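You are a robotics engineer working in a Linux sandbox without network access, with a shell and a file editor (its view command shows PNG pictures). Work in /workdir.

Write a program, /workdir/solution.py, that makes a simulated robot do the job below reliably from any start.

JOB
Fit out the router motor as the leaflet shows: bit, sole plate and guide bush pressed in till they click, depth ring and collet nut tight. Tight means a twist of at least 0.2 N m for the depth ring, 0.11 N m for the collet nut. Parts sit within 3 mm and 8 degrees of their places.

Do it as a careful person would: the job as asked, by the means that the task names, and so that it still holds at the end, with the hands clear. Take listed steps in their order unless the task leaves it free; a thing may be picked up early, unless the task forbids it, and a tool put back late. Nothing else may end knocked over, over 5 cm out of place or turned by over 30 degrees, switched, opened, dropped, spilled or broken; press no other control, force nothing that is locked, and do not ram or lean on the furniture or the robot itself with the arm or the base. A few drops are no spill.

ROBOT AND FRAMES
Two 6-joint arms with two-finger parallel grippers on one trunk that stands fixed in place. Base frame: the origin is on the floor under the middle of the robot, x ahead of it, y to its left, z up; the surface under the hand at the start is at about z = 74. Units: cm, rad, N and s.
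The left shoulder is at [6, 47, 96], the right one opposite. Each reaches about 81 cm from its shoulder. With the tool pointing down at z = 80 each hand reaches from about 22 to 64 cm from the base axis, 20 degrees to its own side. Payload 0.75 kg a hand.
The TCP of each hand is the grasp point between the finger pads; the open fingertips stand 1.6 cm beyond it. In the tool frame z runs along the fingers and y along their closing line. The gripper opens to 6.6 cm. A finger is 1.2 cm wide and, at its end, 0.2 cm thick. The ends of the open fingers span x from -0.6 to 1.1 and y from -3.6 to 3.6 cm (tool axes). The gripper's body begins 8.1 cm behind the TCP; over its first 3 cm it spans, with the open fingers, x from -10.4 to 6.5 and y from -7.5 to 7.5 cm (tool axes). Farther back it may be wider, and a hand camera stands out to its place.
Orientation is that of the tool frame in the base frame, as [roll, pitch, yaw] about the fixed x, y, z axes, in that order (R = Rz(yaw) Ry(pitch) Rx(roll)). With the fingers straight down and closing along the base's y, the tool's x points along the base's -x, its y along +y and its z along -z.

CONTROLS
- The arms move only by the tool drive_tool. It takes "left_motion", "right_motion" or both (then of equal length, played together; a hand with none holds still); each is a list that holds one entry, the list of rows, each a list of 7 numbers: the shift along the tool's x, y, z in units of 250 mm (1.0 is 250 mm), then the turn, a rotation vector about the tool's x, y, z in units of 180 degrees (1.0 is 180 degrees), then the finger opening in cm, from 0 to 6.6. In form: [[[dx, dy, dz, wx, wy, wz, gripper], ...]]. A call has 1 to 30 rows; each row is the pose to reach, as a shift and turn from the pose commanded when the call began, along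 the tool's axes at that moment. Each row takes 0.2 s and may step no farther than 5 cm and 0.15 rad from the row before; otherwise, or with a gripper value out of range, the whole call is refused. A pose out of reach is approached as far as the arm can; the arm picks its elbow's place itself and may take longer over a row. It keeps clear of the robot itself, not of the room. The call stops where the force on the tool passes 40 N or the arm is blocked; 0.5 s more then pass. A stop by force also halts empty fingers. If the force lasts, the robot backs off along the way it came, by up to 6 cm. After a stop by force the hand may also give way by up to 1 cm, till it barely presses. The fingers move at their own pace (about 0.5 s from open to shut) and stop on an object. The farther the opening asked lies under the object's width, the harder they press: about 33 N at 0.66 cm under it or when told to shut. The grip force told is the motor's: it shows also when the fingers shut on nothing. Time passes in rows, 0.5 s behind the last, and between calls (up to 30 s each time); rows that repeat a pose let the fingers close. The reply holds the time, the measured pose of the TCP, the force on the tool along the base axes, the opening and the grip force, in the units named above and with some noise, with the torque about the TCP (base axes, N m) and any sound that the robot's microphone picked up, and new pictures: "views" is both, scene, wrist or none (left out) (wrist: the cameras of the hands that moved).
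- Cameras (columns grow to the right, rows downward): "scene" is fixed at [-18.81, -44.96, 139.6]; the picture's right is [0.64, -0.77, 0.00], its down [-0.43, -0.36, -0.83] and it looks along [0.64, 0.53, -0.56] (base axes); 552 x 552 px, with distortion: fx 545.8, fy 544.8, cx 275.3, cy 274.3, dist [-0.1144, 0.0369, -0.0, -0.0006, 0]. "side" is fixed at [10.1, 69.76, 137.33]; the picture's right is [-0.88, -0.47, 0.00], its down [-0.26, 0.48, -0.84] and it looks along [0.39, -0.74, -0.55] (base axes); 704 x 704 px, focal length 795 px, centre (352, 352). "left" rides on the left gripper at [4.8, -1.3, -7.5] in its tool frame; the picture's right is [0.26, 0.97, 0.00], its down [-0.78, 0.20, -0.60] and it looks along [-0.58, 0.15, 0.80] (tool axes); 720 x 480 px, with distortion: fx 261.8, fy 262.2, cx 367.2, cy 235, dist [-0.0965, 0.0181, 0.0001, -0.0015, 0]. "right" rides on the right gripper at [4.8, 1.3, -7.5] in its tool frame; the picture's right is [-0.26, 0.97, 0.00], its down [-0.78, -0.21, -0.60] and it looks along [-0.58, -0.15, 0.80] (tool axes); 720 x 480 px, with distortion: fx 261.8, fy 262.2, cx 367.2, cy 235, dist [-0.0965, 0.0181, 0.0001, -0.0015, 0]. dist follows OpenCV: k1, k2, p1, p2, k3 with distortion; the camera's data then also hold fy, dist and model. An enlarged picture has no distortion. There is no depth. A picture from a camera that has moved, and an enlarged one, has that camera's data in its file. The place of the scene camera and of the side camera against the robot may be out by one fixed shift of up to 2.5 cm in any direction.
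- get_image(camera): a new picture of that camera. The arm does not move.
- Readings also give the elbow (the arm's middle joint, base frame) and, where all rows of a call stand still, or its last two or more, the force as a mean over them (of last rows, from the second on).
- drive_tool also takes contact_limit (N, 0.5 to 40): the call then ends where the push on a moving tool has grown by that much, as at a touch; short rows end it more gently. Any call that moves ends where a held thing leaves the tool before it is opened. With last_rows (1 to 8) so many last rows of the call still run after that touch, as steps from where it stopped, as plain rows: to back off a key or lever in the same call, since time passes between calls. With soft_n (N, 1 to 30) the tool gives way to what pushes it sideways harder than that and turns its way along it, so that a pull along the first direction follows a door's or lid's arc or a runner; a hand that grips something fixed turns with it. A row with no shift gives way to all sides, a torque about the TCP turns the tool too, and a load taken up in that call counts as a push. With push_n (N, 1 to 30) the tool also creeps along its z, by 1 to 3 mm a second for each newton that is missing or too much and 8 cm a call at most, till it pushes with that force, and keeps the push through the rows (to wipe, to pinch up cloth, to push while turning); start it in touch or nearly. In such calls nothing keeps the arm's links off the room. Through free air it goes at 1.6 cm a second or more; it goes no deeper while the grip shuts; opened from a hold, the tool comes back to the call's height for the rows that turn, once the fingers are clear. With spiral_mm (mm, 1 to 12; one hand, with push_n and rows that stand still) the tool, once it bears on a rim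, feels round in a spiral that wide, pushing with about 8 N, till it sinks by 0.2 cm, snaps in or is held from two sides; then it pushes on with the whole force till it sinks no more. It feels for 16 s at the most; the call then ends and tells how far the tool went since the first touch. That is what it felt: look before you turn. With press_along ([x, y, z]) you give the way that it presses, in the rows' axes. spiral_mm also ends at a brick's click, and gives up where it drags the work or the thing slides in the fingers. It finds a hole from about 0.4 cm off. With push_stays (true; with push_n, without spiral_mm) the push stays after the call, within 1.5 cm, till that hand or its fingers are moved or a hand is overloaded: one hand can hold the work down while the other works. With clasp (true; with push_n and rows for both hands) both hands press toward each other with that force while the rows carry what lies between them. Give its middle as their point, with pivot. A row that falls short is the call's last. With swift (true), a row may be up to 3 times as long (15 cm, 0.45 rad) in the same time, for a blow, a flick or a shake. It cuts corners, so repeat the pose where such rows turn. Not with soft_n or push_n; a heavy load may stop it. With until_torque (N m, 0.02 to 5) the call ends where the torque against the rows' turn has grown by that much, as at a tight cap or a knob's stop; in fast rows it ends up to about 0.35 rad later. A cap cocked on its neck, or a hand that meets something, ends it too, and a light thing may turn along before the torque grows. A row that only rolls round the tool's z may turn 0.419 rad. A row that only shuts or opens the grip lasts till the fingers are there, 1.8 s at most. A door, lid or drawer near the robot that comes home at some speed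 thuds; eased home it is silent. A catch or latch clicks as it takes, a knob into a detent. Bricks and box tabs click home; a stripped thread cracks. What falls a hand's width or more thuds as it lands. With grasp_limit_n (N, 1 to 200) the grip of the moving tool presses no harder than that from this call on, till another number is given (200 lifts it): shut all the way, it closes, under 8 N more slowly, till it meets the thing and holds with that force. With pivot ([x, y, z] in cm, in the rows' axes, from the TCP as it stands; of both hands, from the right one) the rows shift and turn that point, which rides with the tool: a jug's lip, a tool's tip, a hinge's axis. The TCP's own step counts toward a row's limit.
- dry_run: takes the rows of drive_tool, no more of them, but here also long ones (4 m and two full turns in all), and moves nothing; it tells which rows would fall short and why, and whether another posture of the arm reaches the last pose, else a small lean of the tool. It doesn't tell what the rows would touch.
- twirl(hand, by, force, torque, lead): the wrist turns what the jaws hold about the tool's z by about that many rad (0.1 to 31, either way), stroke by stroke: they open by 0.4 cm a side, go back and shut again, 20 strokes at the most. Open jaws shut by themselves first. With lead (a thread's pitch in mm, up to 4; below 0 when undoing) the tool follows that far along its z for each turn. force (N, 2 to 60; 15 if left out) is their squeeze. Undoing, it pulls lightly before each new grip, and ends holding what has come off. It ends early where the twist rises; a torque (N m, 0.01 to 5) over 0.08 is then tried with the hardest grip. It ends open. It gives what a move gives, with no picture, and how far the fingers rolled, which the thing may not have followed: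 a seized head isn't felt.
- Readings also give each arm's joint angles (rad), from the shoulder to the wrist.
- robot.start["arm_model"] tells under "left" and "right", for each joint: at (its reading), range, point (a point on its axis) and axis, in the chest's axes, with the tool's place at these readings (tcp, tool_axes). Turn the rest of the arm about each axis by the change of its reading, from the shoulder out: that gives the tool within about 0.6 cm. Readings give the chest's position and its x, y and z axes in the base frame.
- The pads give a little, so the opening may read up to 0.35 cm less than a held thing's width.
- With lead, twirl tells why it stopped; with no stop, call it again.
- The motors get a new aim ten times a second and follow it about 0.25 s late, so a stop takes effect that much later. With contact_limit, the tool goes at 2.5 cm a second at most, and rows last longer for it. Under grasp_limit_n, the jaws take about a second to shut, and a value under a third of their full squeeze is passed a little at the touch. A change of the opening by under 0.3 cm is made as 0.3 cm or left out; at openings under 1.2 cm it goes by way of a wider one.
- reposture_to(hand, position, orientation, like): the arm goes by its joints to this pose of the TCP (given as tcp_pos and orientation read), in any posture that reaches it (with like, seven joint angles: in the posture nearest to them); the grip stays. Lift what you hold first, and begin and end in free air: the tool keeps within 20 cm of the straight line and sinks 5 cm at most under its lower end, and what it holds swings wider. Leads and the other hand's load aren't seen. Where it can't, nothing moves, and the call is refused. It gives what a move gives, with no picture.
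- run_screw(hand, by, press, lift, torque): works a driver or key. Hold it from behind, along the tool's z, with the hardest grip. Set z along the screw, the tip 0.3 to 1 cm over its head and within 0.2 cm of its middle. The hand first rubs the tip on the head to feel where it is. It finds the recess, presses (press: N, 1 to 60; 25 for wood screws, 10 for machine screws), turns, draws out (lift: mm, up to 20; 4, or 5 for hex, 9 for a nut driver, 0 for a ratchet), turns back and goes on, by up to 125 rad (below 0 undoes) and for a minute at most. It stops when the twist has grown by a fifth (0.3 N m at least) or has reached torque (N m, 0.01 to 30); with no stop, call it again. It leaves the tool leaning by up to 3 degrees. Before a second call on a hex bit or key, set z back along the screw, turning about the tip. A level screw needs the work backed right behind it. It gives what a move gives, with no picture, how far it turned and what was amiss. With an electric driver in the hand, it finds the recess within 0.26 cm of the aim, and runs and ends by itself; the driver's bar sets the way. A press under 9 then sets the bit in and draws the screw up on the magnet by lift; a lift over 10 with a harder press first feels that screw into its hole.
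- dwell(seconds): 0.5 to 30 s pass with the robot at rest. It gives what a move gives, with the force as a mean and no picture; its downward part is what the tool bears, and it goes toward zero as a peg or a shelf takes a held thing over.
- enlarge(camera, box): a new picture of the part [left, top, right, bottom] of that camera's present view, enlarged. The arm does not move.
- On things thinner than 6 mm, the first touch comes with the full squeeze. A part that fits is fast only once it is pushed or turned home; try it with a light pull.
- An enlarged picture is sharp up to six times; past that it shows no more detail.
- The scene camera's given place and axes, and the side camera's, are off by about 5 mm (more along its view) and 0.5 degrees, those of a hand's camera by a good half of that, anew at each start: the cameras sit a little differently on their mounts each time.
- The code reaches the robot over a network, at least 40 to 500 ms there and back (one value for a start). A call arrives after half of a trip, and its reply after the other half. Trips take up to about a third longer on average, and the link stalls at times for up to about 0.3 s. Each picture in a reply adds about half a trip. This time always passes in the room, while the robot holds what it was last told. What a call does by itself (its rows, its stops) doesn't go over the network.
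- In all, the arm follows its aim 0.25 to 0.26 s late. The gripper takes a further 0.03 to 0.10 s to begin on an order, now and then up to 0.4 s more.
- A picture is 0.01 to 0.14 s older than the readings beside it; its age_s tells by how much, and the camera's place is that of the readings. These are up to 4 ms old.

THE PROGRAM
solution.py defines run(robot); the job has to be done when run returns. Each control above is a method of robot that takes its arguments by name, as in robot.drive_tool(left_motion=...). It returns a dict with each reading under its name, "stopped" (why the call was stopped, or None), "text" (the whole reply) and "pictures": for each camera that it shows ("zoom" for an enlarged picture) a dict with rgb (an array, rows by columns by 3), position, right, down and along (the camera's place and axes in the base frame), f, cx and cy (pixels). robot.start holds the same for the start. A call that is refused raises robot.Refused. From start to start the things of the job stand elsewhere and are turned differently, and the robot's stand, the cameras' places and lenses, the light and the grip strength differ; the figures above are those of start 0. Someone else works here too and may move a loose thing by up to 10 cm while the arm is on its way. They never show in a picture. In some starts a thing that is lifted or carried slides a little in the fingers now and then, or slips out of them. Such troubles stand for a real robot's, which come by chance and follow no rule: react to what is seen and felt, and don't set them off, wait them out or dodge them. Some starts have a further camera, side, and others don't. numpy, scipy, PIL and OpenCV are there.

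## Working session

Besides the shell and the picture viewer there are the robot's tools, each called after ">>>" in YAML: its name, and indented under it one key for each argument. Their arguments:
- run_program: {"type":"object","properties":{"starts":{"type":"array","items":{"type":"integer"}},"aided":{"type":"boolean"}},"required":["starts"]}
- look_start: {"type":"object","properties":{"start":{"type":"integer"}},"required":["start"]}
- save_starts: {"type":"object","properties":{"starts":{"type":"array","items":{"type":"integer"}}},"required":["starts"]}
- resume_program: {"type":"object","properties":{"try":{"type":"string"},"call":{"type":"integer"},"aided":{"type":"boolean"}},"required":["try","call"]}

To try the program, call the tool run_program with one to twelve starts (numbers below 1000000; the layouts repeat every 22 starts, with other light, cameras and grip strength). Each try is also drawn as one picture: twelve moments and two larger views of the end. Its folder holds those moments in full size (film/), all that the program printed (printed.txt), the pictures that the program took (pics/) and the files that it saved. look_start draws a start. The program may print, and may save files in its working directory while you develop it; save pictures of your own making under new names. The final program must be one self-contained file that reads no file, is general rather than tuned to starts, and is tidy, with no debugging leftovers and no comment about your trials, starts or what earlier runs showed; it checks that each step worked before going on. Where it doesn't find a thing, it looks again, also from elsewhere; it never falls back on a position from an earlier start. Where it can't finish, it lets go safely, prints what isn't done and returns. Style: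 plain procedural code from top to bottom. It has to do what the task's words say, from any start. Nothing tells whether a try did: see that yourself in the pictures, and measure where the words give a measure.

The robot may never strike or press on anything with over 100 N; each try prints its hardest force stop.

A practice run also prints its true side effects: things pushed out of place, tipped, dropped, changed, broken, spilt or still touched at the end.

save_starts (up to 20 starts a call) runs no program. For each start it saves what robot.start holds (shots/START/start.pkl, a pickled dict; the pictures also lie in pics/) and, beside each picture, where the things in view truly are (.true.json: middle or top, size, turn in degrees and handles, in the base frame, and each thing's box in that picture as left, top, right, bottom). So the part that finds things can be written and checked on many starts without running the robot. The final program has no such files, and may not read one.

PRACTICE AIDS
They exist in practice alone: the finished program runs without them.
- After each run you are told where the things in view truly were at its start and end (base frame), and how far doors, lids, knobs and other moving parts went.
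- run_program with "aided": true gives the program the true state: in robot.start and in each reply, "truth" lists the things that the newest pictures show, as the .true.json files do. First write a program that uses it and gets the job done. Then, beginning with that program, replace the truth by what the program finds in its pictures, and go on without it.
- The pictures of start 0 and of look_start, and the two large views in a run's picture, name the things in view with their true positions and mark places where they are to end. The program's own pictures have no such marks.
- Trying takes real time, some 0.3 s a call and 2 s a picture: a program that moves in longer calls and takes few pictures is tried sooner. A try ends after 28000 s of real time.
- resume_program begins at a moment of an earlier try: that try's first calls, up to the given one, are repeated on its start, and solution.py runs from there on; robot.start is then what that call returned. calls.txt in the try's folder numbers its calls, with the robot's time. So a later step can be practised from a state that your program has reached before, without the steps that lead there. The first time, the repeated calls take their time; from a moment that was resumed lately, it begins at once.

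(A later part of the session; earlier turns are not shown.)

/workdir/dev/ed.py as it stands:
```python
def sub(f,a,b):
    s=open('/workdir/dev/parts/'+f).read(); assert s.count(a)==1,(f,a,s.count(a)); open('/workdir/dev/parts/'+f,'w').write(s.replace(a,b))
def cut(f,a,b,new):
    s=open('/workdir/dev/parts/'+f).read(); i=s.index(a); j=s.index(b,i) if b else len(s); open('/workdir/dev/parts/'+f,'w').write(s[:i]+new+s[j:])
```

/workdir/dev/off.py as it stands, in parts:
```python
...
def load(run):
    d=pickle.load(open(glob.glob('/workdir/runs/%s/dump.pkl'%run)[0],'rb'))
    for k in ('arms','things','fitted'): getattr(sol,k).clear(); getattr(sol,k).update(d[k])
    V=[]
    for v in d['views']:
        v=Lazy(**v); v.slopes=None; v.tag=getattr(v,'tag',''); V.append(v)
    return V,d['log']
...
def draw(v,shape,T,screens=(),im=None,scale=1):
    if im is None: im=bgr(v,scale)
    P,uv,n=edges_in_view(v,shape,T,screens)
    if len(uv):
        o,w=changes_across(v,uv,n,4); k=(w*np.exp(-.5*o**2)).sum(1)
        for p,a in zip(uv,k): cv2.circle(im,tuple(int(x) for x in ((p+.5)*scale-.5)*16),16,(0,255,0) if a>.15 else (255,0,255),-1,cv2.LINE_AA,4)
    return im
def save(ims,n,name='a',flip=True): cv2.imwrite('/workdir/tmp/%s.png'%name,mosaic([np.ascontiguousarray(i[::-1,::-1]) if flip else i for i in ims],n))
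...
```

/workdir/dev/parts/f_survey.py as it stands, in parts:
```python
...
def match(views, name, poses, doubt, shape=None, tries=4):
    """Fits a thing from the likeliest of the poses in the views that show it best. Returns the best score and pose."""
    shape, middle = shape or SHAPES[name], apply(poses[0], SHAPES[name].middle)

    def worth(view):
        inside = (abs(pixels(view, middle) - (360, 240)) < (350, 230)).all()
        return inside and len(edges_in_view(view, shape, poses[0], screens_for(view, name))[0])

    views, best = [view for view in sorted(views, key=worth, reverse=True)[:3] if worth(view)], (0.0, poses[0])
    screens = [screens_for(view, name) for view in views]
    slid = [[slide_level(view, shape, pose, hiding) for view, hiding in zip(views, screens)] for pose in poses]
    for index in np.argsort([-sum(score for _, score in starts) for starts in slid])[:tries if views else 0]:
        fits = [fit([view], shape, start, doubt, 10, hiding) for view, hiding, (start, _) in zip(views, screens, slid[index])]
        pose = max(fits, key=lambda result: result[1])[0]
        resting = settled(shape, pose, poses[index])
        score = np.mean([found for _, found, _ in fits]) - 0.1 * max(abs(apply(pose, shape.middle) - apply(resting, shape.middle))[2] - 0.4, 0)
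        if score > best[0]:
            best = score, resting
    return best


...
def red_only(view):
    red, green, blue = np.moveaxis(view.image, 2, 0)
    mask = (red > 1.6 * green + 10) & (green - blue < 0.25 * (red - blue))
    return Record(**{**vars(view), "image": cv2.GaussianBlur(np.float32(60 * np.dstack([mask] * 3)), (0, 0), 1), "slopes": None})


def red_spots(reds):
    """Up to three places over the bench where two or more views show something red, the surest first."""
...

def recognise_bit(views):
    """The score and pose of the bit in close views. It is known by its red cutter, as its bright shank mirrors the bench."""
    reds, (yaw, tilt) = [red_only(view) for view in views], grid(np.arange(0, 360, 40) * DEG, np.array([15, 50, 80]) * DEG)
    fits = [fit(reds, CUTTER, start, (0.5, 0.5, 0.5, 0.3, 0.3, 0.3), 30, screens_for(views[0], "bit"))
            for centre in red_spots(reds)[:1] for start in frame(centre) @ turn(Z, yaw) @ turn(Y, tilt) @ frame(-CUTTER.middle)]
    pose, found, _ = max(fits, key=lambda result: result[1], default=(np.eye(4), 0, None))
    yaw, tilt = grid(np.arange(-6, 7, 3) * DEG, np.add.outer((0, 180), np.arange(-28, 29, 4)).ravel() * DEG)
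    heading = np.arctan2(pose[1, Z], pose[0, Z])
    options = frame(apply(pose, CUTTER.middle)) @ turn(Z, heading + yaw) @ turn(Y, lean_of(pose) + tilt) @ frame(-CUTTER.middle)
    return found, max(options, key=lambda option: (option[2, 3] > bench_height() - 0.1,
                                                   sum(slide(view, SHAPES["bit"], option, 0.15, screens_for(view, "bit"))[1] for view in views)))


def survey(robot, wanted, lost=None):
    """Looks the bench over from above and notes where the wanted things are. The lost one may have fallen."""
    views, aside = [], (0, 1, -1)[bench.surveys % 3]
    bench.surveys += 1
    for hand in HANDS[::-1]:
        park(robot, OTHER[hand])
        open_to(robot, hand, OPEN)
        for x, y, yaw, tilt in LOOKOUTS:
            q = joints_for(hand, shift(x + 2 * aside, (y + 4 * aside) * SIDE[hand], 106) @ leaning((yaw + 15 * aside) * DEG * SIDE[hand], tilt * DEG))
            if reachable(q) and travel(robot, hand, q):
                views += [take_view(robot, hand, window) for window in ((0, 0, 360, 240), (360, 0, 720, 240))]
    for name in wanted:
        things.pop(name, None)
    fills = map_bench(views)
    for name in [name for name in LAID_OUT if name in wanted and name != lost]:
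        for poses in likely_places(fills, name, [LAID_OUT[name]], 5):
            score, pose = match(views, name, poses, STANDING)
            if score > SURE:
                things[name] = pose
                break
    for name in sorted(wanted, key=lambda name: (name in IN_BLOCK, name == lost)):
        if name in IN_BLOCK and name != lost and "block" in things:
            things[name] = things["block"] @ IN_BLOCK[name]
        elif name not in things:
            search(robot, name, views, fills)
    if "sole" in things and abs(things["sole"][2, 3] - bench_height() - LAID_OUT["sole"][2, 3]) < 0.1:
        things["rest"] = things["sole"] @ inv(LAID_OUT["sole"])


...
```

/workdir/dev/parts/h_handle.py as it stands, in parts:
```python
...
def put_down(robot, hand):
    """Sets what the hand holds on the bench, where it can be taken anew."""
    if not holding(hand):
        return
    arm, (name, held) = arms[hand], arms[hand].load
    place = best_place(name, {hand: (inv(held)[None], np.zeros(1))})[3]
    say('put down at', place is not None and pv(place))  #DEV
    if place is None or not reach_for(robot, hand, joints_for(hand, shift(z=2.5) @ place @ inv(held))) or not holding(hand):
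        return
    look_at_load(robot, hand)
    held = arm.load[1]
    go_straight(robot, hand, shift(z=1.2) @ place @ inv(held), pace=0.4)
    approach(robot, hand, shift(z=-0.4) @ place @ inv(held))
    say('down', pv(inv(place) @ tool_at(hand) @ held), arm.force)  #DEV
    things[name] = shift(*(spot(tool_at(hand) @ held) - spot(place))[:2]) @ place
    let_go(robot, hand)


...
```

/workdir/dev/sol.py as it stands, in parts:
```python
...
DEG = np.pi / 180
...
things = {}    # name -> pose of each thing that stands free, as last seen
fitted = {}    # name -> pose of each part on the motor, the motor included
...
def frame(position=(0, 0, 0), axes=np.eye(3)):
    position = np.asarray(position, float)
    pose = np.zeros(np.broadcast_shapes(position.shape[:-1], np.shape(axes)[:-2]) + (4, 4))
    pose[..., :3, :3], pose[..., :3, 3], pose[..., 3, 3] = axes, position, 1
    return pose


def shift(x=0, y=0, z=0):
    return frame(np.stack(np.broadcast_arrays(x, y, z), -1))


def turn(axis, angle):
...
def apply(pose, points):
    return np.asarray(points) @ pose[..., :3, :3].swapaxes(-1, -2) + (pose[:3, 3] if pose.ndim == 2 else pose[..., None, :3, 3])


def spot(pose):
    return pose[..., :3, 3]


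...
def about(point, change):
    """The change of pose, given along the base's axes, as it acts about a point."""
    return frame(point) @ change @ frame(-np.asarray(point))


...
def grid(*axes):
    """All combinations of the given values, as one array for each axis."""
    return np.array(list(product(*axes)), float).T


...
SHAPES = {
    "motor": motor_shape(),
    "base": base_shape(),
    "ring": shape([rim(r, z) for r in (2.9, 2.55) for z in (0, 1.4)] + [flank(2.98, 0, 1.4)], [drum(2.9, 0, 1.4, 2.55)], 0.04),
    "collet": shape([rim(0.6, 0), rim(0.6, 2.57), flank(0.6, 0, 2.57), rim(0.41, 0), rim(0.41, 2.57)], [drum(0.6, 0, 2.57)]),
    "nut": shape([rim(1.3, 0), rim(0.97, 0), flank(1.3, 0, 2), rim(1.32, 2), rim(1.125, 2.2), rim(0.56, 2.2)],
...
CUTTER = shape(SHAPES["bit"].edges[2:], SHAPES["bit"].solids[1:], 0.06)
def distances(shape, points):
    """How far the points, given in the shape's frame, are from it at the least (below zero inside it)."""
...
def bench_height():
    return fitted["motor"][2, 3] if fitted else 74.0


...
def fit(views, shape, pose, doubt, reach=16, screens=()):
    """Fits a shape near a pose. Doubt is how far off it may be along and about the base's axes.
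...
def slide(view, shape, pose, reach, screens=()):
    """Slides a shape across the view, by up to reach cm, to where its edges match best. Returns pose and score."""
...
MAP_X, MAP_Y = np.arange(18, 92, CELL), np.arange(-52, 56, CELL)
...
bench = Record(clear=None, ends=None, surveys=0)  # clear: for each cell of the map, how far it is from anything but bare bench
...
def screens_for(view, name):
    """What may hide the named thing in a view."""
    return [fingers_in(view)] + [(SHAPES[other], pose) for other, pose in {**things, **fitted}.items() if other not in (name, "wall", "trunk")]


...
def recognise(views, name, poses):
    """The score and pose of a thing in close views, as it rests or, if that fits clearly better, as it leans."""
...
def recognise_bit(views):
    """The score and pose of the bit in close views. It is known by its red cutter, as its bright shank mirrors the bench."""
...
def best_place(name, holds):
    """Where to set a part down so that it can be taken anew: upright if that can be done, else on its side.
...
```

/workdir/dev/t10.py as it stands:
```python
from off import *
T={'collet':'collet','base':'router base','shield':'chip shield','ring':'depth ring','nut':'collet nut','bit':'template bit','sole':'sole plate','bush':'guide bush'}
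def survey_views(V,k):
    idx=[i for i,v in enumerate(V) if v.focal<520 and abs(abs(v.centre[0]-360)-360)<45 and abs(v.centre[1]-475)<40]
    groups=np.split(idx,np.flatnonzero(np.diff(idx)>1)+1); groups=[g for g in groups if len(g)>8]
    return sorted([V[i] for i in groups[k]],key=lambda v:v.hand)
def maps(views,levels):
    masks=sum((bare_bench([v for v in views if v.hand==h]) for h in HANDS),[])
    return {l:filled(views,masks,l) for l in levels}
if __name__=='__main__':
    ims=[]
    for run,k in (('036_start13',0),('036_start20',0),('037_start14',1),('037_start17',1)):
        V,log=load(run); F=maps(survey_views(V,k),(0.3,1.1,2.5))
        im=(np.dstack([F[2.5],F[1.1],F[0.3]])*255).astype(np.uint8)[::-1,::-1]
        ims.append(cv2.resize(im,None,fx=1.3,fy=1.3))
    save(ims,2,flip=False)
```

>>> run_program:
  starts: [88,89,90,91,92,93,94,95,96,97,98,99]
  aided: true

```text
start 88: the program ran to its end; ended at 364 s after 171 calls; force stops 0; side effects: trim bit is still touched; picture: runs/042_start88/film.png
truly, at the start (base frame, cm): collet middle [40.4, -30.8, 75.3], turned -179.0 degrees; router base middle [31.2, 23.5, 78.8], turned 74.0 degrees; chip shield middle [47.0, -24.8, 76.9], turned -3.0 degrees; depth ring middle [32.5, -0.5, 74.7], turned 117.0 degrees; collet nut middle [33.2, -14.2, 75.1], turned -5.0 degrees; template bit middle [47.2, -19.7, 77.6], turned -93.0 degrees; sole plate middle [47.4, 30.1, 75.8], turned -51.0 degrees; guide bush middle [31.4, -26.1, 74.7], turned -121.0 degrees; collet block middle [47.2, -19.7, 74.9], turned -93.0 degrees; sole rest middle [47.4, 30.1, 74.7], turned -51.0 degrees; leaflet middle [67.1, 4.9, 87.3], turned -96.0 degrees
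truly, at the end (base frame, cm): collet middle [40.4, -30.8, 75.3], turned -179.0 degrees; router base middle [31.2, 23.5, 78.8], turned 74.0 degrees; chip shield middle [47.0, -24.8, 76.9], turned -3.0 degrees; depth ring middle [32.5, -0.5, 74.7], turned 117.0 degrees; collet nut middle [33.2, -14.2, 75.1], turned -5.0 degrees; template bit middle [28.9, -34.6, 102.8], turned -46.0 degrees; sole plate middle [47.4, 30.1, 75.8], turned -51.0 degrees; guide bush middle [31.4, -26.1, 74.7], turned -121.0 degrees; sole rest middle [47.4, 30.1, 74.7], turned -51.0 degrees; collet block middle [47.2, -19.8, 74.9], turned -93.0 degrees
truly, parts that move: door lever turns from 0 (shut) to 40 (open) degrees: -0 at the start, -0 to -0 on the way, -0 at the end

start 89: the program ran to its end; ended at 1597 s after 874 calls; force stops 0; side effects: none; picture: runs/042_start89/film.png
truly, at the start (base frame, cm): collet middle [32.6, -4.8, 75.3], turned -22.0 degrees; router base middle [38.8, 28.1, 78.8], turned 55.0 degrees; chip shield middle [50.6, -16.8, 76.9], turned -3.0 degrees; depth ring middle [41.6, -8.2, 74.7], turned -176.0 degrees; collet nut middle [32.5, 13.2, 75.1], turned -135.0 degrees; template bit middle [50.9, -11.7, 77.6], turned -93.0 degrees; sole plate middle [57.1, 39.5, 75.8], turned -91.0 degrees; guide bush middle [34.4, 7.6, 74.7], turned -168.0 degrees; collet block middle [50.9, -11.7, 74.9], turned -93.0 degrees
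truly, at the end (base frame, cm): collet middle [32.6, -4.8, 75.3], turned -22.0 degrees; router base middle [26.9, 20.4, 76.9], turned -178.0 degrees; chip shield middle [32.7, -16.0, 74.1], turned -150.0 degrees; depth ring middle [41.6, -8.2, 74.7], turned -176.0 degrees; collet nut middle [32.5, 13.2, 75.1], turned -135.0 degrees; template bit middle [57.4, -4.9, 74.5], turned 29.0 degrees; sole plate middle [41.3, 25.7, 74.4], turned 21.0 degrees; guide bush middle [40.7, -18.2, 74.7], turned 65.0 degrees; sole rest middle [57.1, 39.5, 74.7], turned -91.0 degrees; collet block middle [49.9, -11.8, 74.9], turned -93.0 degrees; scrap tray middle [49.0, -59.5, 75.2], turned -90.0 degrees
truly, parts that move: door lever turns from 0 (shut) to 40 (open) degrees: -0 at the start, -0 to -0 on the way, -0 at the end

start 90: the program ran to its end; ended at 1182 s after 757 calls; force stops 0; side effects: none; picture: runs/042_start90/film.png
truly, at the start (base frame, cm): collet middle [30.4, -3.4, 75.3], turned -26.0 degrees; router base middle [66.5, 28.8, 78.8], turned -117.0 degrees; chip shield middle [36.8, -27.0, 76.9], turned -11.0 degrees; depth ring middle [49.2, 15.3, 74.7], turned 114.0 degrees; collet nut middle [46.7, -15.1, 75.1], turned -36.0 degrees; template bit middle [37.8, -22.1, 77.6], turned -101.0 degrees; sole plate middle [50.2, 32.1, 75.8], turned -65.0 degrees; guide bush middle [33.2, -9.7, 74.7], turned 0.0 degrees; collet block middle [37.8, -22.1, 74.9], turned -101.0 degrees
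truly, at the end (base frame, cm): collet middle [30.4, -3.4, 75.3], turned -26.0 degrees; router base middle [38.2, 19.2, 78.8], turned -12.0 degrees; chip shield middle [35.6, 9.2, 74.1], turned -10.0 degrees; depth ring middle [49.2, 15.3, 74.7], turned 114.0 degrees; collet nut middle [46.7, -15.1, 75.1], turned -36.0 degrees; template bit middle [49.7, -22.5, 74.5], turned 18.0 degrees; sole plate middle [36.2, 31.5, 74.4], turned -101.0 degrees; guide bush middle [45.7, -24.5, 74.7], turned 84.0 degrees; collet block middle [37.3, -22.1, 74.9], turned -97.0 degrees; sole rest middle [50.2, 32.1, 74.7], turned -65.0 degrees
truly, parts that move: door lever turns from 0 (shut) to 40 (open) degrees: -0 at the start, -0 to -0 on the way, -0 at the end

start 91: the program ran to its end; ended at 1746 s after 844 calls; force stops 0; side effects: trim base on the floor; picture: runs/042_start91/film.png
truly, at the start (base frame, cm): collet middle [35.2, -27.9, 75.3], turned 80.0 degrees; router base middle [33.4, 6.1, 78.8], turned 153.0 degrees; chip shield middle [50.6, -26.1, 76.9], turned 10.0 degrees; depth ring middle [49.1, 15.4, 74.7], turned -33.0 degrees; collet nut middle [63.6, -34.6, 75.1], turned -97.0 degrees; template bit middle [49.7, -21.1, 77.6], turned -80.0 degrees; sole plate middle [48.4, 31.1, 75.8], turned -75.0 degrees; guide bush middle [37.7, -21.3, 74.7], turned 123.0 degrees; collet block middle [49.7, -21.1, 74.9], turned -80.0 degrees
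truly, at the end (base frame, cm): collet middle [35.2, -27.9, 75.3], turned 80.0 degrees; router base middle [27.9, -36.0, 2.9], turned 167.0 degrees; chip shield middle [41.6, -15.0, 74.1], turned -174.0 degrees; depth ring middle [49.1, 15.4, 74.7], turned -33.0 degrees; collet nut middle [63.6, -34.6, 75.1], turned -97.0 degrees; template bit middle [35.7, -13.7, 74.5], turned -91.0 degrees; sole plate middle [37.8, 20.0, 74.4], turned 30.0 degrees; guide bush middle [41.7, -21.7, 74.7], turned 104.0 degrees; sole rest middle [48.5, 31.0, 74.7], turned -76.0 degrees; collet block middle [49.2, -21.4, 74.9], turned -82.0 degrees
truly, parts that move: door lever turns from 0 (shut) to 40 (open) degrees: -0 at the start, -0 to -0 on the way, -0 at the end

start 92: the program ran to its end; ended at 347 s after 182 calls; force stops 0; side effects: trim bit is still touched; picture: runs/042_start92/film.png
truly, at the start (base frame, cm): collet middle [32.3, -4.1, 75.3], turned 22.0 degrees; router base middle [34.1, 25.1, 78.8], turned 76.0 degrees; chip shield middle [45.0, -26.0, 76.9], turned 0.0 degrees; depth ring middle [30.3, 10.0, 74.7], turned -145.0 degrees; collet nut middle [31.8, -16.5, 75.1], turned -152.0 degrees; template bit middle [45.0, -21.0, 77.6], turned -90.0 degrees; sole plate middle [47.9, 31.8, 75.8], turned -77.0 degrees; guide bush middle [34.9, -23.5, 74.7], turned -173.0 degrees; collet block middle [45.0, -21.0, 74.9], turned -90.0 degrees; leaflet middle [61.2, 3.7, 87.3], turned -93.0 degrees; sole rest middle [47.9, 31.8, 74.7], turned -77.0 degrees
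truly, at the end (base frame, cm): collet middle [32.3, -4.1, 75.3], turned 22.0 degrees; router base middle [34.1, 25.1, 78.8], turned 76.0 degrees; chip shield middle [44.9, -26.0, 76.9], turned 0.0 degrees; depth ring middle [30.3, 10.0, 74.7], turned -145.0 degrees; collet nut middle [31.8, -16.5, 75.1], turned -152.0 degrees; template bit middle [29.4, -34.2, 102.9], turned -137.0 degrees; sole plate middle [47.9, 31.8, 75.8], turned -77.0 degrees; guide bush middle [34.9, -23.5, 74.7], turned -173.0 degrees; sole rest middle [47.9, 31.8, 74.7], turned -77.0 degrees; collet block middle [44.9, -21.0, 74.9], turned -90.0 degrees

start 93: the program ran to its end; ended at 971 s after 602 calls; force stops 0; side effects: none; picture: runs/042_start93/film.png
truly, at the start (base frame, cm): collet middle [56.5, 18.9, 75.3], turned 56.0 degrees; router base middle [46.1, 20.0, 78.8], turned 178.0 degrees; chip shield middle [44.5, -18.6, 76.9], turned 2.0 degrees; depth ring middle [40.3, 33.7, 74.7], turned -45.0 degrees; collet nut middle [49.6, -32.7, 75.1], turned -170.0 degrees; template bit middle [44.3, -13.6, 77.6], turned -88.0 degrees; sole plate middle [50.9, 32.5, 75.8], turned -88.0 degrees; guide bush middle [37.8, 12.7, 74.7], turned -35.0 degrees; collet block middle [44.3, -13.6, 74.9], turned -88.0 degrees
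truly, at the end (base frame, cm): collet middle [56.5, 18.9, 75.3], turned 56.0 degrees; router base middle [37.9, 2.0, 78.8], turned -110.0 degrees; chip shield middle [36.4, -19.8, 74.1], turned -110.0 degrees; depth ring middle [40.3, 33.7, 74.7], turned -45.0 degrees; collet nut middle [49.6, -32.7, 75.1], turned -170.0 degrees; template bit middle [38.1, -28.0, 74.5], turned 1.0 degrees; sole plate middle [41.8, 24.0, 78.5], turned -151.0 degrees; guide bush middle [37.9, 17.9, 74.7], turned -35.0 degrees; sole rest middle [50.8, 32.5, 74.7], turned -88.0 degrees; collet block middle [44.1, -13.5, 74.9], turned -88.0 degrees

start 94: the program ran to its end; ended at 293 s after 164 calls; force stops 0; side effects: trim bit is still touched; picture: runs/042_start94/film.png
truly, at the start (base frame, cm): collet middle [31.1, -6.9, 75.3], turned -8.0 degrees; router base middle [33.1, 4.9, 78.8], turned 106.0 degrees; chip shield middle [45.4, -24.6, 76.9], turned -5.0 degrees; depth ring middle [37.3, 23.9, 74.7], turned 120.0 degrees; collet nut middle [32.9, -25.2, 75.1], turned -7.0 degrees; template bit middle [45.9, -19.6, 77.6], turned -95.0 degrees; sole plate middle [49.7, 18.7, 75.8], turned -58.0 degrees; guide bush middle [35.6, -31.4, 74.7], turned -75.0 degrees; sole rest middle [49.7, 18.7, 74.7], turned -58.0 degrees; collet block middle [45.9, -19.6, 74.9], turned -95.0 degrees
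truly, at the end (base frame, cm): collet middle [31.1, -6.9, 75.3], turned -8.0 degrees; router base middle [33.1, 4.9, 78.8], turned 106.0 degrees; chip shield middle [45.4, -24.6, 76.9], turned -5.0 degrees; depth ring middle [37.3, 23.9, 74.7], turned 120.0 degrees; collet nut middle [32.9, -25.2, 75.1], turned -7.0 degrees; template bit middle [29.3, -34.2, 102.8], turned -50.0 degrees; sole plate middle [49.7, 18.7, 75.8], turned -58.0 degrees; guide bush middle [35.6, -31.4, 74.7], turned -75.0 degrees; collet block middle [45.7, -19.6, 74.9], turned -95.0 degrees; sole rest middle [49.7, 18.7, 74.7], turned -58.0 degrees
truly, parts that move: door lever turns from 0 (shut) to 40 (open) degrees: -0 at the start, -0 to -0 on the way, -0 at the end

start 95: the program ran to its end; ended at 1553 s after 748 calls; force stops 0; side effects: none; picture: runs/042_start95/film.png
truly, at the start (base frame, cm): collet middle [43.8, -16.3, 75.3], turned -72.0 degrees; router base middle [46.1, 21.6, 78.8], turned 108.0 degrees; chip shield middle [55.2, -16.8, 76.9], turned -7.0 degrees; depth ring middle [56.2, 27.1, 74.7], turned -124.0 degrees; collet nut middle [46.3, -8.5, 75.1], turned -41.0 degrees; template bit middle [55.8, -11.8, 77.6], turned -97.0 degrees; sole plate middle [55.5, 40.8, 75.8], turned -85.0 degrees; guide bush middle [42.6, 9.2, 74.7], turned -171.0 degrees; collet block middle [55.8, -11.8, 74.9], turned -97.0 degrees; sole rest middle [55.5, 40.8, 74.7], turned -85.0 degrees
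truly, at the end (base frame, cm): collet middle [43.8, -16.3, 75.3], turned -72.0 degrees; router base middle [46.5, 23.7, 78.8], turned 49.0 degrees; chip shield middle [38.6, 29.8, 74.1], turned -30.0 degrees; depth ring middle [56.2, 27.1, 74.7], turned -124.0 degrees; collet nut middle [46.3, -8.5, 75.1], turned -41.0 degrees; template bit middle [63.9, -9.2, 74.5], turned -97.0 degrees; sole plate middle [38.5, 7.6, 74.4], turned 0.0 degrees; guide bush middle [38.6, 17.6, 74.7], turned -168.0 degrees; sole rest middle [55.5, 40.8, 74.7], turned -85.0 degrees

start 96: the program ran to its end; ended at 1238 s after 734 calls; force stops 0; side effects: none; picture: runs/042_start96/film.png
truly, at the start (base frame, cm): collet middle [46.6, 20.5, 75.3], turned 38.0 degrees; router base middle [34.9, -10.4, 78.8], turned -104.0 degrees; chip shield middle [45.4, -13.6, 76.9], turned 5.0 degrees; depth ring middle [37.0, 24.7, 74.7], turned -4.0 degrees; collet nut middle [29.9, 12.9, 75.1], turned -121.0 degrees; template bit middle [44.9, -8.6, 77.6], turned -85.0 degrees; sole plate middle [44.6, 36.5, 75.8], turned -100.0 degrees; guide bush middle [26.0, -1.6, 74.7], turned 62.0 degrees; collet block middle [44.9, -8.6, 74.9], turned -85.0 degrees; leaflet middle [63.0, 12.8, 87.3], turned -92.0 degrees; sole rest middle [44.6, 36.5, 74.7], turned -100.0 degrees
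truly, at the end (base frame, cm): collet middle [46.6, 20.5, 75.3], turned 38.0 degrees; router base middle [43.8, -25.6, 78.8], turned 120.0 degrees; chip shield middle [33.7, -19.8, 76.4], turned -20.0 degrees; depth ring middle [37.0, 24.7, 74.7], turned -4.0 degrees; collet nut middle [29.9, 12.9, 75.1], turned -121.0 degrees; template bit middle [44.1, -9.4, 78.2], turned -93.0 degrees; sole plate middle [31.8, -10.0, 74.4], turned -89.0 degrees; guide bush middle [41.5, 20.1, 74.7], turned 127.0 degrees; sole rest middle [44.6, 36.5, 74.7], turned -100.0 degrees; collet block middle [44.7, -8.6, 74.9], turned -84.0 degrees; scrap tray middle [44.0, -59.5, 75.2], turned -90.0 degrees

start 97: the program ran to its end; ended at 1545 s after 867 calls; force stops 0; side effects: none; picture: runs/042_start97/film.png
truly, at the start (base frame, cm): collet middle [30.7, -27.5, 75.3], turned -98.0 degrees; router base middle [45.0, 14.9, 78.8], turned -98.0 degrees; chip shield middle [45.0, -26.9, 76.9], turned 13.0 degrees; depth ring middle [35.5, 13.7, 74.7], turned -8.0 degrees; collet nut middle [31.6, 2.4, 75.1], turned 39.0 degrees; template bit middle [43.9, -22.0, 77.6], turned -77.0 degrees; sole plate middle [31.0, 26.8, 75.8], turned -53.0 degrees; guide bush middle [35.1, -20.3, 74.7], turned 105.0 degrees; collet block middle [43.9, -22.0, 74.9], turned -77.0 degrees; sole rest middle [31.0, 26.8, 74.7], turned -53.0 degrees; leaflet middle [61.1, -7.8, 87.3], turned -90.0 degrees
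truly, at the end (base frame, cm): collet middle [30.7, -27.5, 75.3], turned -98.0 degrees; router base middle [44.2, 31.6, 78.8], turned -90.0 degrees; chip shield middle [31.6, -14.0, 76.4], turned -161.0 degrees; depth ring middle [35.9, 15.0, 74.7], turned -1.0 degrees; collet nut middle [31.6, 2.4, 75.1], turned 39.0 degrees; template bit middle [42.7, -14.0, 74.5], turned -74.0 degrees; sole plate middle [46.1, 19.5, 74.4], turned -151.0 degrees; guide bush middle [35.5, -24.1, 74.7], turned -30.0 degrees; sole rest middle [31.0, 26.9, 74.7], turned -53.0 degrees; collet block middle [43.7, -22.2, 74.9], turned -78.0 degrees

start 98: the program ran to its end; ended at 1166 s after 750 calls; force stops 0; side effects: none; picture: runs/042_start98/film.png
truly, at the start (base frame, cm): collet middle [38.2, 9.2, 75.3], turned 19.0 degrees; router base middle [37.0, -0.4, 78.8], turned -61.0 degrees; chip shield middle [48.8, -24.8, 76.9], turned -21.0 degrees; depth ring middle [41.2, 18.4, 74.7], turned -178.0 degrees; collet nut middle [50.6, 15.7, 75.1], turned 24.0 degrees; template bit middle [50.6, -20.1, 77.6], turned -111.0 degrees; sole plate middle [46.9, 30.3, 75.8], turned -109.0 degrees; guide bush middle [40.3, -14.2, 74.7], turned -138.0 degrees; sole rest middle [46.9, 30.3, 74.7], turned -109.0 degrees; collet block middle [50.6, -20.1, 74.9], turned -111.0 degrees
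truly, at the end (base frame, cm): collet middle [38.2, 9.2, 75.3], turned 19.0 degrees; router base middle [56.7, -35.7, 78.8], turned 0.0 degrees; chip shield middle [40.7, -26.7, 74.1], turned -60.0 degrees; depth ring middle [41.5, 18.4, 74.7], turned -179.0 degrees; collet nut middle [50.6, 15.7, 75.1], turned 24.0 degrees; template bit middle [38.7, -21.8, 74.5], turned -90.0 degrees; sole plate middle [33.6, 21.8, 74.4], turned 119.0 degrees; guide bush middle [42.6, -15.7, 74.7], turned 168.0 degrees; sole rest middle [46.9, 30.3, 74.7], turned -109.0 degrees; collet block middle [50.5, -20.4, 74.9], turned -109.0 degrees

start 99: the program ran to its end; ended at 277 s after 157 calls; force stops 0; side effects: trim bit is still touched; picture: runs/042_start99/film.png
truly, at the start (base frame, cm): collet middle [38.0, -8.1, 75.3], turned -58.0 degrees; router base middle [36.8, -16.6, 78.8], turned -46.0 degrees; chip shield middle [50.8, -26.2, 76.9], turned 1.0 degrees; depth ring middle [41.0, 13.4, 74.7], turned 62.0 degrees; collet nut middle [33.3, -7.4, 75.1], turned 92.0 degrees; template bit middle [50.7, -21.2, 77.6], turned -89.0 degrees; sole plate middle [51.7, 25.1, 75.8], turned -75.0 degrees; guide bush middle [39.2, -28.8, 74.7], turned 57.0 degrees; collet block middle [50.7, -21.2, 74.9], turned -89.0 degrees; sole rest middle [51.7, 25.1, 74.7], turned -75.0 degrees
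truly, at the end (base frame, cm): collet middle [38.0, -8.1, 75.3], turned -58.0 degrees; router base middle [36.8, -16.6, 78.8], turned -46.0 degrees; chip shield middle [50.9, -26.1, 76.9], turned 1.0 degrees; depth ring middle [41.0, 13.4, 74.7], turned 62.0 degrees; collet nut middle [33.3, -7.4, 75.1], turned 92.0 degrees; template bit middle [29.2, -34.4, 103.0], turned -168.0 degrees; sole plate middle [51.7, 25.1, 75.8], turned -75.0 degrees; guide bush middle [39.2, -28.8, 74.7], turned 57.0 degrees; sole rest middle [51.7, 25.1, 74.7], turned -75.0 degrees; collet block middle [50.8, -21.1, 74.9], turned -89.0 degrees
```

```bash
cd /workdir/dev; cat > mb.py <<'E'
import sys,glob,re
for d in sorted(glob.glob('/workdir/runs/%s_start*'%sys.argv[1]),key=lambda d:int(d.split('start')[-1])):
    s=d.split('start')[-1]
    if sys.argv[2:] and s not in sys.argv[2:]: continue
    print('==',s,open(d+'/printed.txt').read().strip()[-300:]); out=[]; ok=[]
    for l in open(d+'/log.txt').read().splitlines():
        n=l.split(' ')[0][1:]; b=re.sub(' +',' ',l.split('] ',1)[-1])
        if b.startswith('DROP'): out=[]
        elif b.startswith('TRUE'): out.append('true '+re.sub(r'[()\[\] ]','',b.split(' ',2)[2]))
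        elif b.startswith('PLAN'): out.append('@%s P:%s'%(n,re.sub(r"[(),']|tilt ",'',b.split(' ',2)[2]).strip()))
        elif b.startswith('inspect'): v=b.split('] ',1)[1].replace('[',' ').replace(']','').split(); out.append('{i %s %s}'%(v[0],','.join('%.1f'%float(x) for x in v[1:4])))
        elif b.startswith('look') and float(b.split()[1])<.58: out.append(b[:9])
        elif b.startswith('load') and float(b.split()[1])<.58: out.append(b[:9])
        elif b.startswith('gripped'): out.append('g'+b.split()[1])
        elif b.startswith('!!') and 'thud' not in b: out.append(b[:100])
        elif b.startswith(('UNFIT','NO WAY','LOST','STUCK','put down at False')): out.append(b[:17])
        elif b.startswith('RESULT'):
            if b.endswith(('ok 1','ok 2')) and sum('P:' in o for o in out)==1+sum('via' in o for o in out): ok.append(b[7:])
            else: print('  ',b[7:],'|',' '.join(out)[:430])
            out=[]
    print('  ',ok,' '.join(out)[-100:] if 'STUCK' in out else '')
E
python mb.py 042
```

```text
== 88 
   ['bit ok 1'] put down at False STUCK
== 89 
   bit FAIL 4 | true 57.4,-4.9,74.5,29.0 {i 0.74 58.2,-7.3,74.5} @140 P:None {i 0.74 56.9,-7.6,75.6} @182 P:None {i 0.74 56.9,-7.6,75.6} @224 P:None {i 0.73 57.1,-7.6,75.3} @266 P:None
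   base FAIL 4 | true 26.9,20.4,76.9,-178.0 {i 0.47 30.5,20.6,76.7} {i 0.39 59.7,-8.9,76.7} {i 0.21 76.6,35.2,76.7} {i 0.25 30.1,-10.3,76.7} {i 0.33 43.1,10.2,83.7} @616 P:False {i 0.42 24.6,26.4,76.7} {i 0.41 72.8,56.5,76.7} {i 0.37 49.2,-3.1,76.7} {i 0.36 38.3,2.2,76.7} {i 0.31 43.1,10.2,83.7} @673 P:False {i 0.47 30.5,20.6,76.7} {i 0.38 23.8,14.6,76.7} {i 0.37 54.1,-2.9,76.7} {i 0.25 25.4,-17.2,76.7} {i 0.33 43.2,10.2,83.7} @731 P:False {i 
   ['shield ok 2', 'bush ok 1', 'sole ok 1'] 
== 90 
   shield ok 3 | true 38.9,-20.0,75.9,1.0 {i 0.64 36.6,-23.5,74.2} @254 P:0.8 right 60 g0.00 {i 0.68 36.5,-23.5,73.9} @315 P:2.1 right 45 g0.00 {i 0.75 39.3,-24.1,75.7} @376 P:1.9 right 60 g4.47
   ['bit ok 1', 'bush ok 1', 'base ok 2', 'sole ok 1'] 
== 91 
   base FAIL 4 | true 27.9,-36.0,2.9,167.0 {i 0.38 44.6,-14.2,76.6} {i 0.39 69.6,46.0,76.6} {i 0.36 42.5,-23.3,76.7} {i 0.23 66.2,-23.4,76.7} {i 0.30 44.2,-1.3,83.7} @511 P:False {i 0.36 44.5,-14.2,76.6} {i 0.28 24.5,-19.7,76.6} {i 0.27 28.9,-6.9,76.6} {i 0.36 27.1,0.6,76.6} {i 0.30 44.1,-1.2,83.7} @574 P:False {i 0.43 41.9,-12.1,76.6} {i 0.35 22.0,28.7,76.9} {i 0.29 23.0,32.2,76.6} {i 0.30 24.9,-14.8,76.6} {i 0.32 44.1,-1.2,83.7} @632 P:False
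   sole ok 2 | true 49.1,26.6,75.5,-79.0 {i 0.34 48.1,29.7,74.6} {i 0.34 22.4,-17.9,78.3} {i 0.28 26.7,-42.3,78.3} {i 0.34 20.6,9.5,78.3} @769 P:False {i 0.77 55.5,24.2,73.8} @811 P:0.0 left 45 g5.72
   ['bit ok 2', 'shield ok 1', 'bush ok 1'] 
== 92 
   ['bit ok 1'] put down at False STUCK
== 93 
   ['bit ok 1', 'shield ok 1', 'bush ok 1', 'base ok 1', 'sole ok 1'] 
== 94 
   ['bit ok 1'] put down at False STUCK
== 95 
   bit FAIL 4 | true 63.9,-9.2,74.5,-97.0 {i 0.70 60.1,-8.6,74.1} @138 P:None {i 0.69 60.0,-8.6,74.2} @181 P:None {i 0.70 60.1,-8.6,74.2} @224 P:None {i 0.70 60.1,-8.6,74.2} @267 P:None
   shield not picked | @267 P:0.7 right 60 g0.19 UNFIT @312 P:0.1 left 35 look 0.28 {i 0.73 33.2,16.3,74.1} @361 P:8.7 left 120 via bench g4.49
   ['bush ok 1', 'base ok 1', 'sole ok 1'] 
== 96 
   bit FAIL 4 | true 44.0,-9.4,78.2,-93.0 {i 0.75 45.0,-9.7,75.4} @146 P:2.2 right 35 look 0.32 {i 0.54 44.7,-8.5,75.5} {i 0.00 2.3,-0.2,0.6} {i 0.00 2.3,-0.2,0.6} @202 P:False {i 0.55 44.6,-8.8,75.4} {i 0.00 2.3,-0.2,0.6} {i 0.00 2.3,-0.2,0.6} @252 P:False {i 0.74 44.6,-11.0,75.5} @294 P:0.0 right 55 look 0.41
   shield not picked | @298 P:8.1 right 20 via bench g0.17 @337 P:0.1 right 45 look 0.38 {i 0.71 44.8,-21.5,73.9} @384 P:9.2 right 45 via bench g4.48
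   ['bush ok 1', 'base ok 1', 'sole ok 1'] 
== 97 
   bit FAIL 4 | true 42.6,-13.9,74.5,-73.0 {i 0.84 46.2,-12.6,74.3} @140 P:None {i 0.81 46.2,-12.4,74.3} @182 P:None {i 0.84 46.1,-12.6,74.2} @224 P:None {i 0.85 46.2,-12.6,74.2} @266 P:None
   shield ok 3 | true 41.3,-12.5,74.7,12.0 {i 0.78 39.2,-12.5,74.5} @332 P:8.0 right 90 via bench g0.00 {i 0.76 41.3,-9.9,74.1} @394 P:11.0 right 90 via bench g4.48 put down at False UNFIT put down at False {i 0.74 41.1,-9.4,74.1} @455 P:3.6 right 60 g4.48
   base ok 2 | true 45.2,15.0,78.8,-100.0 {i 0.38 50.0,20.2,76.8} {i 0.34 71.3,46.4,76.8} {i 0.43 44.5,-15.6,76.8} {i 0.51 23.1,55.6,76.7} {i 0.32 39.5,-0.8,83.8} @674 P:False {i 0.80 50.2,20.9,73.9} @716 P:0.6 left 50 g5.72
   ['bush ok 1', 'sole ok 1'] 
== 98 
   shield ok 2 | true 49.1,-25.1,77.6,-21.0 {i 0.79 49.0,-25.7,74.1} @278 P:1.6 right 60 g0.00 {i 0.83 48.2,-25.0,74.5} @339 P:0.3 right 55 g0.18
   ['bit ok 2', 'bush ok 1', 'base ok 1', 'sole ok 1'] 
== 99 
   ['bit ok 1'] put down at False STUCK
```

```bash
cd /workdir/dev; cat > t23.py <<'E'
from t10 import *
def closes(run,name):
    V,log=load(run); out=[]; poses=None
    for l in log:
        if l['kind']=='poses': poses=l
        if l['kind']=='close':
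            n=poses['name'] if poses else 'bit'
            if n==name: out.append((l,[V[i] for i in l['views']],poses and poses['poses']))
            poses=None
    return V,out
def setup(l,name):
    things.clear(); things.update(l['things']); things.pop(name,None); fitted.clear(); fitted.update(l['fitted'])
if __name__=='__main__':
  ims=[]; bench.ends=np.ones((len(MAP_X),len(MAP_Y)))
  for run,name,k in (('042_start89','bit',0),('042_start95','bit',0),('042_start96','bit',0),('042_start97','bit',0),('042_start89','base',0),('042_start97','base',0),('042_start91','sole',0),('042_start90','shield',0)):
    V,C=closes(run,name); l,vs,poses=C[k]; setup(l,name)
    sc,p=recognise_bit(vs) if name=='bit' else recognise(vs,name,poses); print(run,name,round(sc,2),spot(p).round(1),p[:3,Z].round(2),l['point'].round(1))
    for v in vs[:2]: ims.append(cv2.resize(draw(v,SHAPES[name],p,screens_for(v,name)),(360,240)))
  save(ims,4)
E
timeout 550 python t23.py
```

```text
042_start89 bit 0.74 [58.2 -7.3 74.5] [-0.48  0.87 -0.01] [55.6 -2.9 74.5]
042_start95 bit 0.7 [60.1 -8.6 74.1] [ 0.99 -0.13  0.11] [65.2 -9.2 74.6]
042_start96 bit 0.76 [ 44.7 -11.1  75.6] [-0.18  0.16  0.97] [ 43.8 -10.5  80.6]
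042_start97 bit 0.84 [ 46.2 -12.6  74. ] [-0.94 -0.28  0.19] [ 41.5 -14.2  74.6]
042_start89 base 0.48 [30.5 20.6 76.7] [-0.98  0.01  0.18] [27.8 20.6 78.6]
042_start97 base 0.39 [48.7 18.9 76.8] [-0.08 -0.98  0.18] [45.2 15.4 78.7]
042_start91 sole 0.37 [48.4 29.8 73.8] [0. 0. 1.] [49.2 26.6 75.6]
042_start90 shield 0.65 [ 36.6 -23.5  74.1] [ 0.87 -0.09  0.49] [ 37.9 -21.6  75.7]
```

View /workdir/tmp/a.png

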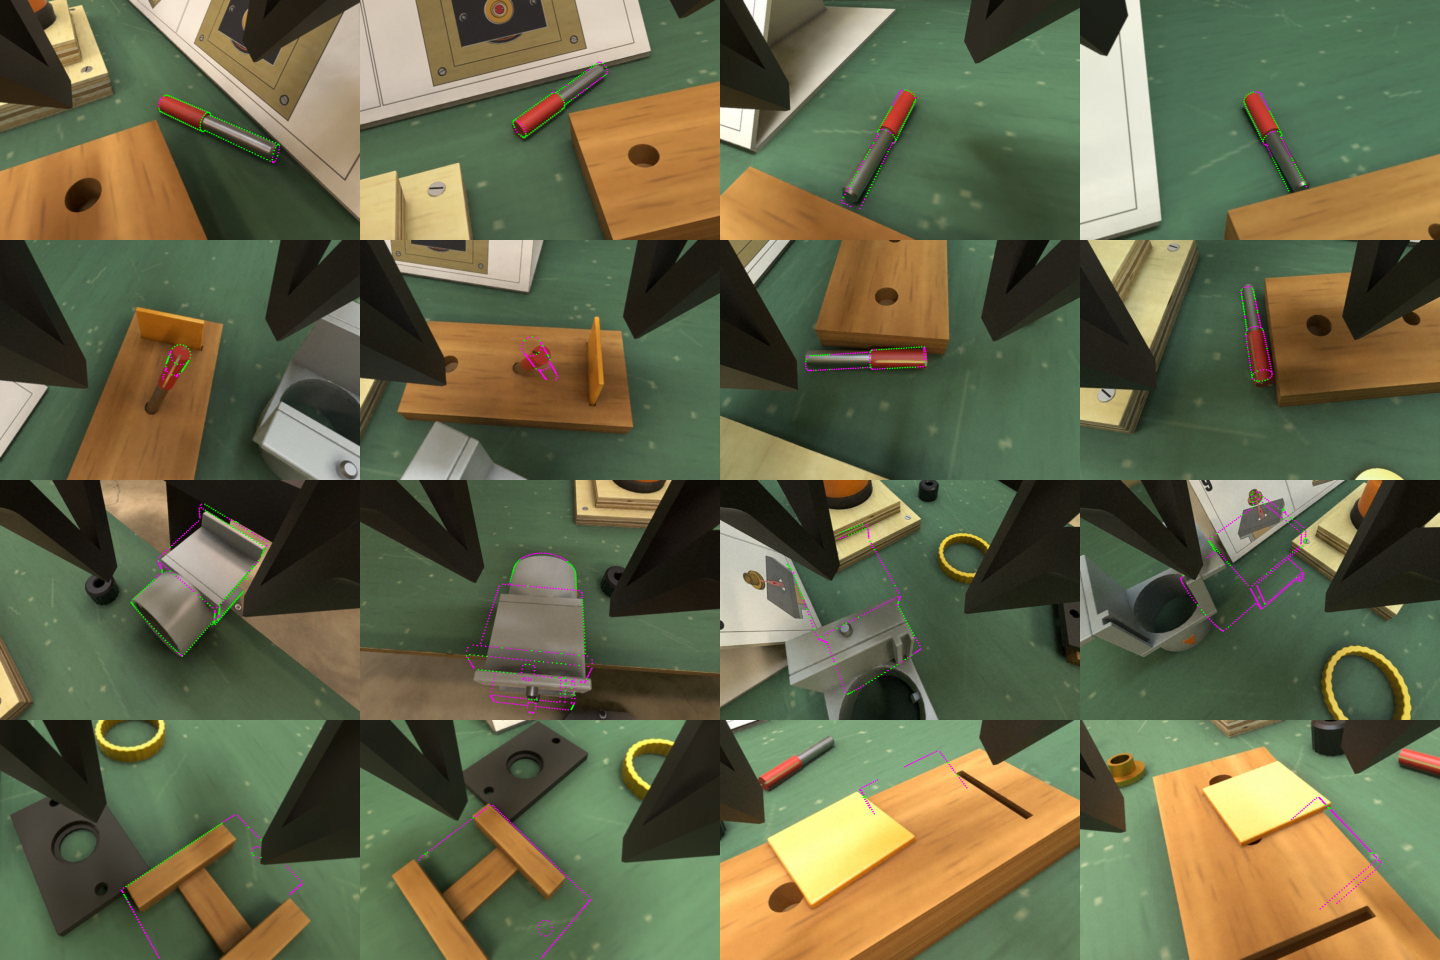

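```bash
cd /workdir/dev; python - <<'E'
from ed import *
cut('f_survey.py','def recognise_bit(','def survey(','''def recognise_bit(views):
    """The score and pose of the bit in close views. It is known by its red cutter, as its bright shank mirrors the bench."""
    reds = [red_only(view) for view in views]
    spots = red_spots(reds)
    if not spots:
        return 0.0, np.eye(4)

    def likeness(pose):
        return (pose[2, 3] > bench_height() - 0.2) * sum(slide(view, shape, pose, 0.25, screens_for(view, "bit"))[1]
                                                        for shape, both in ((SHAPES["bit"], views), (CUTTER, reds)) for view in both)

    pose = frame(spots[0] - CUTTER.middle)
    for headings, tilts in ((range(0, 360, 12), range(8, 140, 12)), (range(0, 360, 45), (2, 5, 8))):
        heading, tilt = grid(headings, tilts) * DEG
        pose = max(pose @ about(CUTTER.middle, turn(Z, heading) @ turn(Y, tilt)), key=likeness)
    pose, found, _ = fit(reds, CUTTER, pose, (0.3, 0.3, 0.3, 0.005, 0.005, 0.005), 20, screens_for(views[0], "bit"))
    return found, pose


''')
sub('f_survey.py','''        if score > best[0]:
            best = score, resting
''','''        buried = name != "block" and "block" in things and distances(SHAPES["block"], apply(inv(things["block"]) @ resting, [shape.middle]))[0] < 0
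        if score > best[0] and not buried:
            best = score, resting
''')
sub('h_handle.py','''    place = best_place(name, {hand: (inv(held)[None], np.zeros(1))})[3]
''','''    places = (best_place(name, {hand: (inv(held)[None] @ shift(z=-back), np.zeros(1))})[3] for back in (0, 1.2))
    place = next((place for place in places if place is not None), None)
''')
sub('h_handle.py','"""Sets what the hand holds on the bench, where it can be taken anew."""','"""Sets what the hand holds on the bench, where it can be taken anew. At need the fingertips touch down first."""')
E
python build.py; cat > t24.py <<'E'
from t23 import *
import time
ims=[]; bench.ends=np.ones((len(MAP_X),len(MAP_Y)))
for run in sys.argv[1:]:
    if run<'042':
        V,log=load(run); I=[l for l in log if l['kind']=='inspect' and l['name']=='bit' and len(l['views'])==2]
        things.clear(); things.update(I[-1]['things']); things.pop('bit',None)
        for n in ('bit','base','shield','sole','bush'): fitted.pop(n,None)
        vs=next(vs for vs in ([V[i] for i in l['views']] for l in I) if red_spots([red_only(v) for v in vs]))
    else:
        V,C=closes(run,'bit'); l,vs,_=C[0]; setup(l,'bit')
    t=time.time(); sc,p=recognise_bit(vs); print(run,round(sc,2),apply(p,(0,0,3.6)).round(2),p[:3,Z].round(2),round(time.time()-t,1), re.findall('TRUE bit (.*)',open('/workdir/runs/%s/log.txt'%run).read()))
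    ims.append(cv2.resize(draw(vs[1],SHAPES['bit'],p,screens_for(vs[1],'bit')),(300,200)))
save(ims,5)
E
timeout 560 python t24.py 040_start{44,45,46,48,49,54,56,59} 041_start73 042_start{88,89,90,91,92,93,94,95,96,97,98}
```

```text
040_start44 0.64 [ 46.83 -12.53  76.74] [-0.14 -0.96 -0.24] 4.3 []
040_start45 0.56 [ 64.63 -21.53  74.26] [0.59 0.8  0.06] 4.2 []
040_start46 0.8 [ 48.25 -15.82  74.31] [ 0.31  0.95 -0.11] 4.4 []
040_start48 0.76 [ 45.18 -16.09  78.14] [0. 0. 1.] 4.7 []
040_start49 0.77 [ 53.75 -15.63  74.38] [-0.94  0.35  0.03] 4.6 []
040_start54 0.74 [ 52.78 -17.45  75.81] [ 0.67  0.74 -0.  ] 3.7 []
040_start56 0.47 [ 59.14 -10.25  75.19] [ 0.92 -0.06 -0.38] 4.5 []
040_start59 0.75 [43.92 -7.75 74.4 ] [-0.31  0.95  0.1 ] 4.5 []
041_start73 0.8 [57.08 -2.19 75.48] [ 0.26 -0.9   0.35] 4.4 []
042_start88 0.62 [ 46.66 -10.9   77.42] [-0.  0.  1.] 4.0 ['([46.5, -11.1, 77.2], -70.0)']
042_start89 0.72 [56.52 -4.11 74.4 ] [-0.48  0.88 -0.01] 4.0 ['([57.4, -4.9, 74.5], 29.0)']
042_start90 0.77 [ 41.19 -15.81  75.99] [0.31 0.95 0.09] 3.9 ['([40.7, -16.7, 76.3], -20.0)']
042_start91 0.63 [ 58.34 -20.74  74.34] [0.98 0.21 0.05] 4.0 ['([57.7, -20.6, 74.5], -78.0)']
042_start92 0.75 [ 45.39 -18.62  79.63] [0. 0. 1.] 4.0 ['([45.4, -18.6, 79.0], -90.0)']
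042_start93 0.72 [57.64 -9.23 74.51] [-0.99 -0.15  0.03] 4.1 ['([57.9, -9.0, 74.5], -81.0)']
042_start94 0.66 [ 45.83 -11.16  77.52] [-0.  0.  1.] 3.8 ['([46.0, -10.8, 77.2], -78.0)']
042_start95 0.68 [63.64 -9.07 74.59] [ 0.99 -0.11  0.06] 3.9 ['([63.9, -9.2, 74.5], -97.0)']
042_start96 0.5 [ 44.05 -10.09  79.51] [-0.23 -0.22  0.95] 3.7 ['([44.0, -9.4, 78.2], -93.0)']
042_start97 0.81 [ 42.72 -13.73  74.7 ] [-0.96 -0.2   0.21] 3.7 ['([42.6, -13.9, 74.5], -73.0)']
042_start98 0.72 [56.04 -8.98 74.38] [0.59 0.8  0.06] 3.9 ['([56.2, -9.0, 74.5], -36.0)']
```

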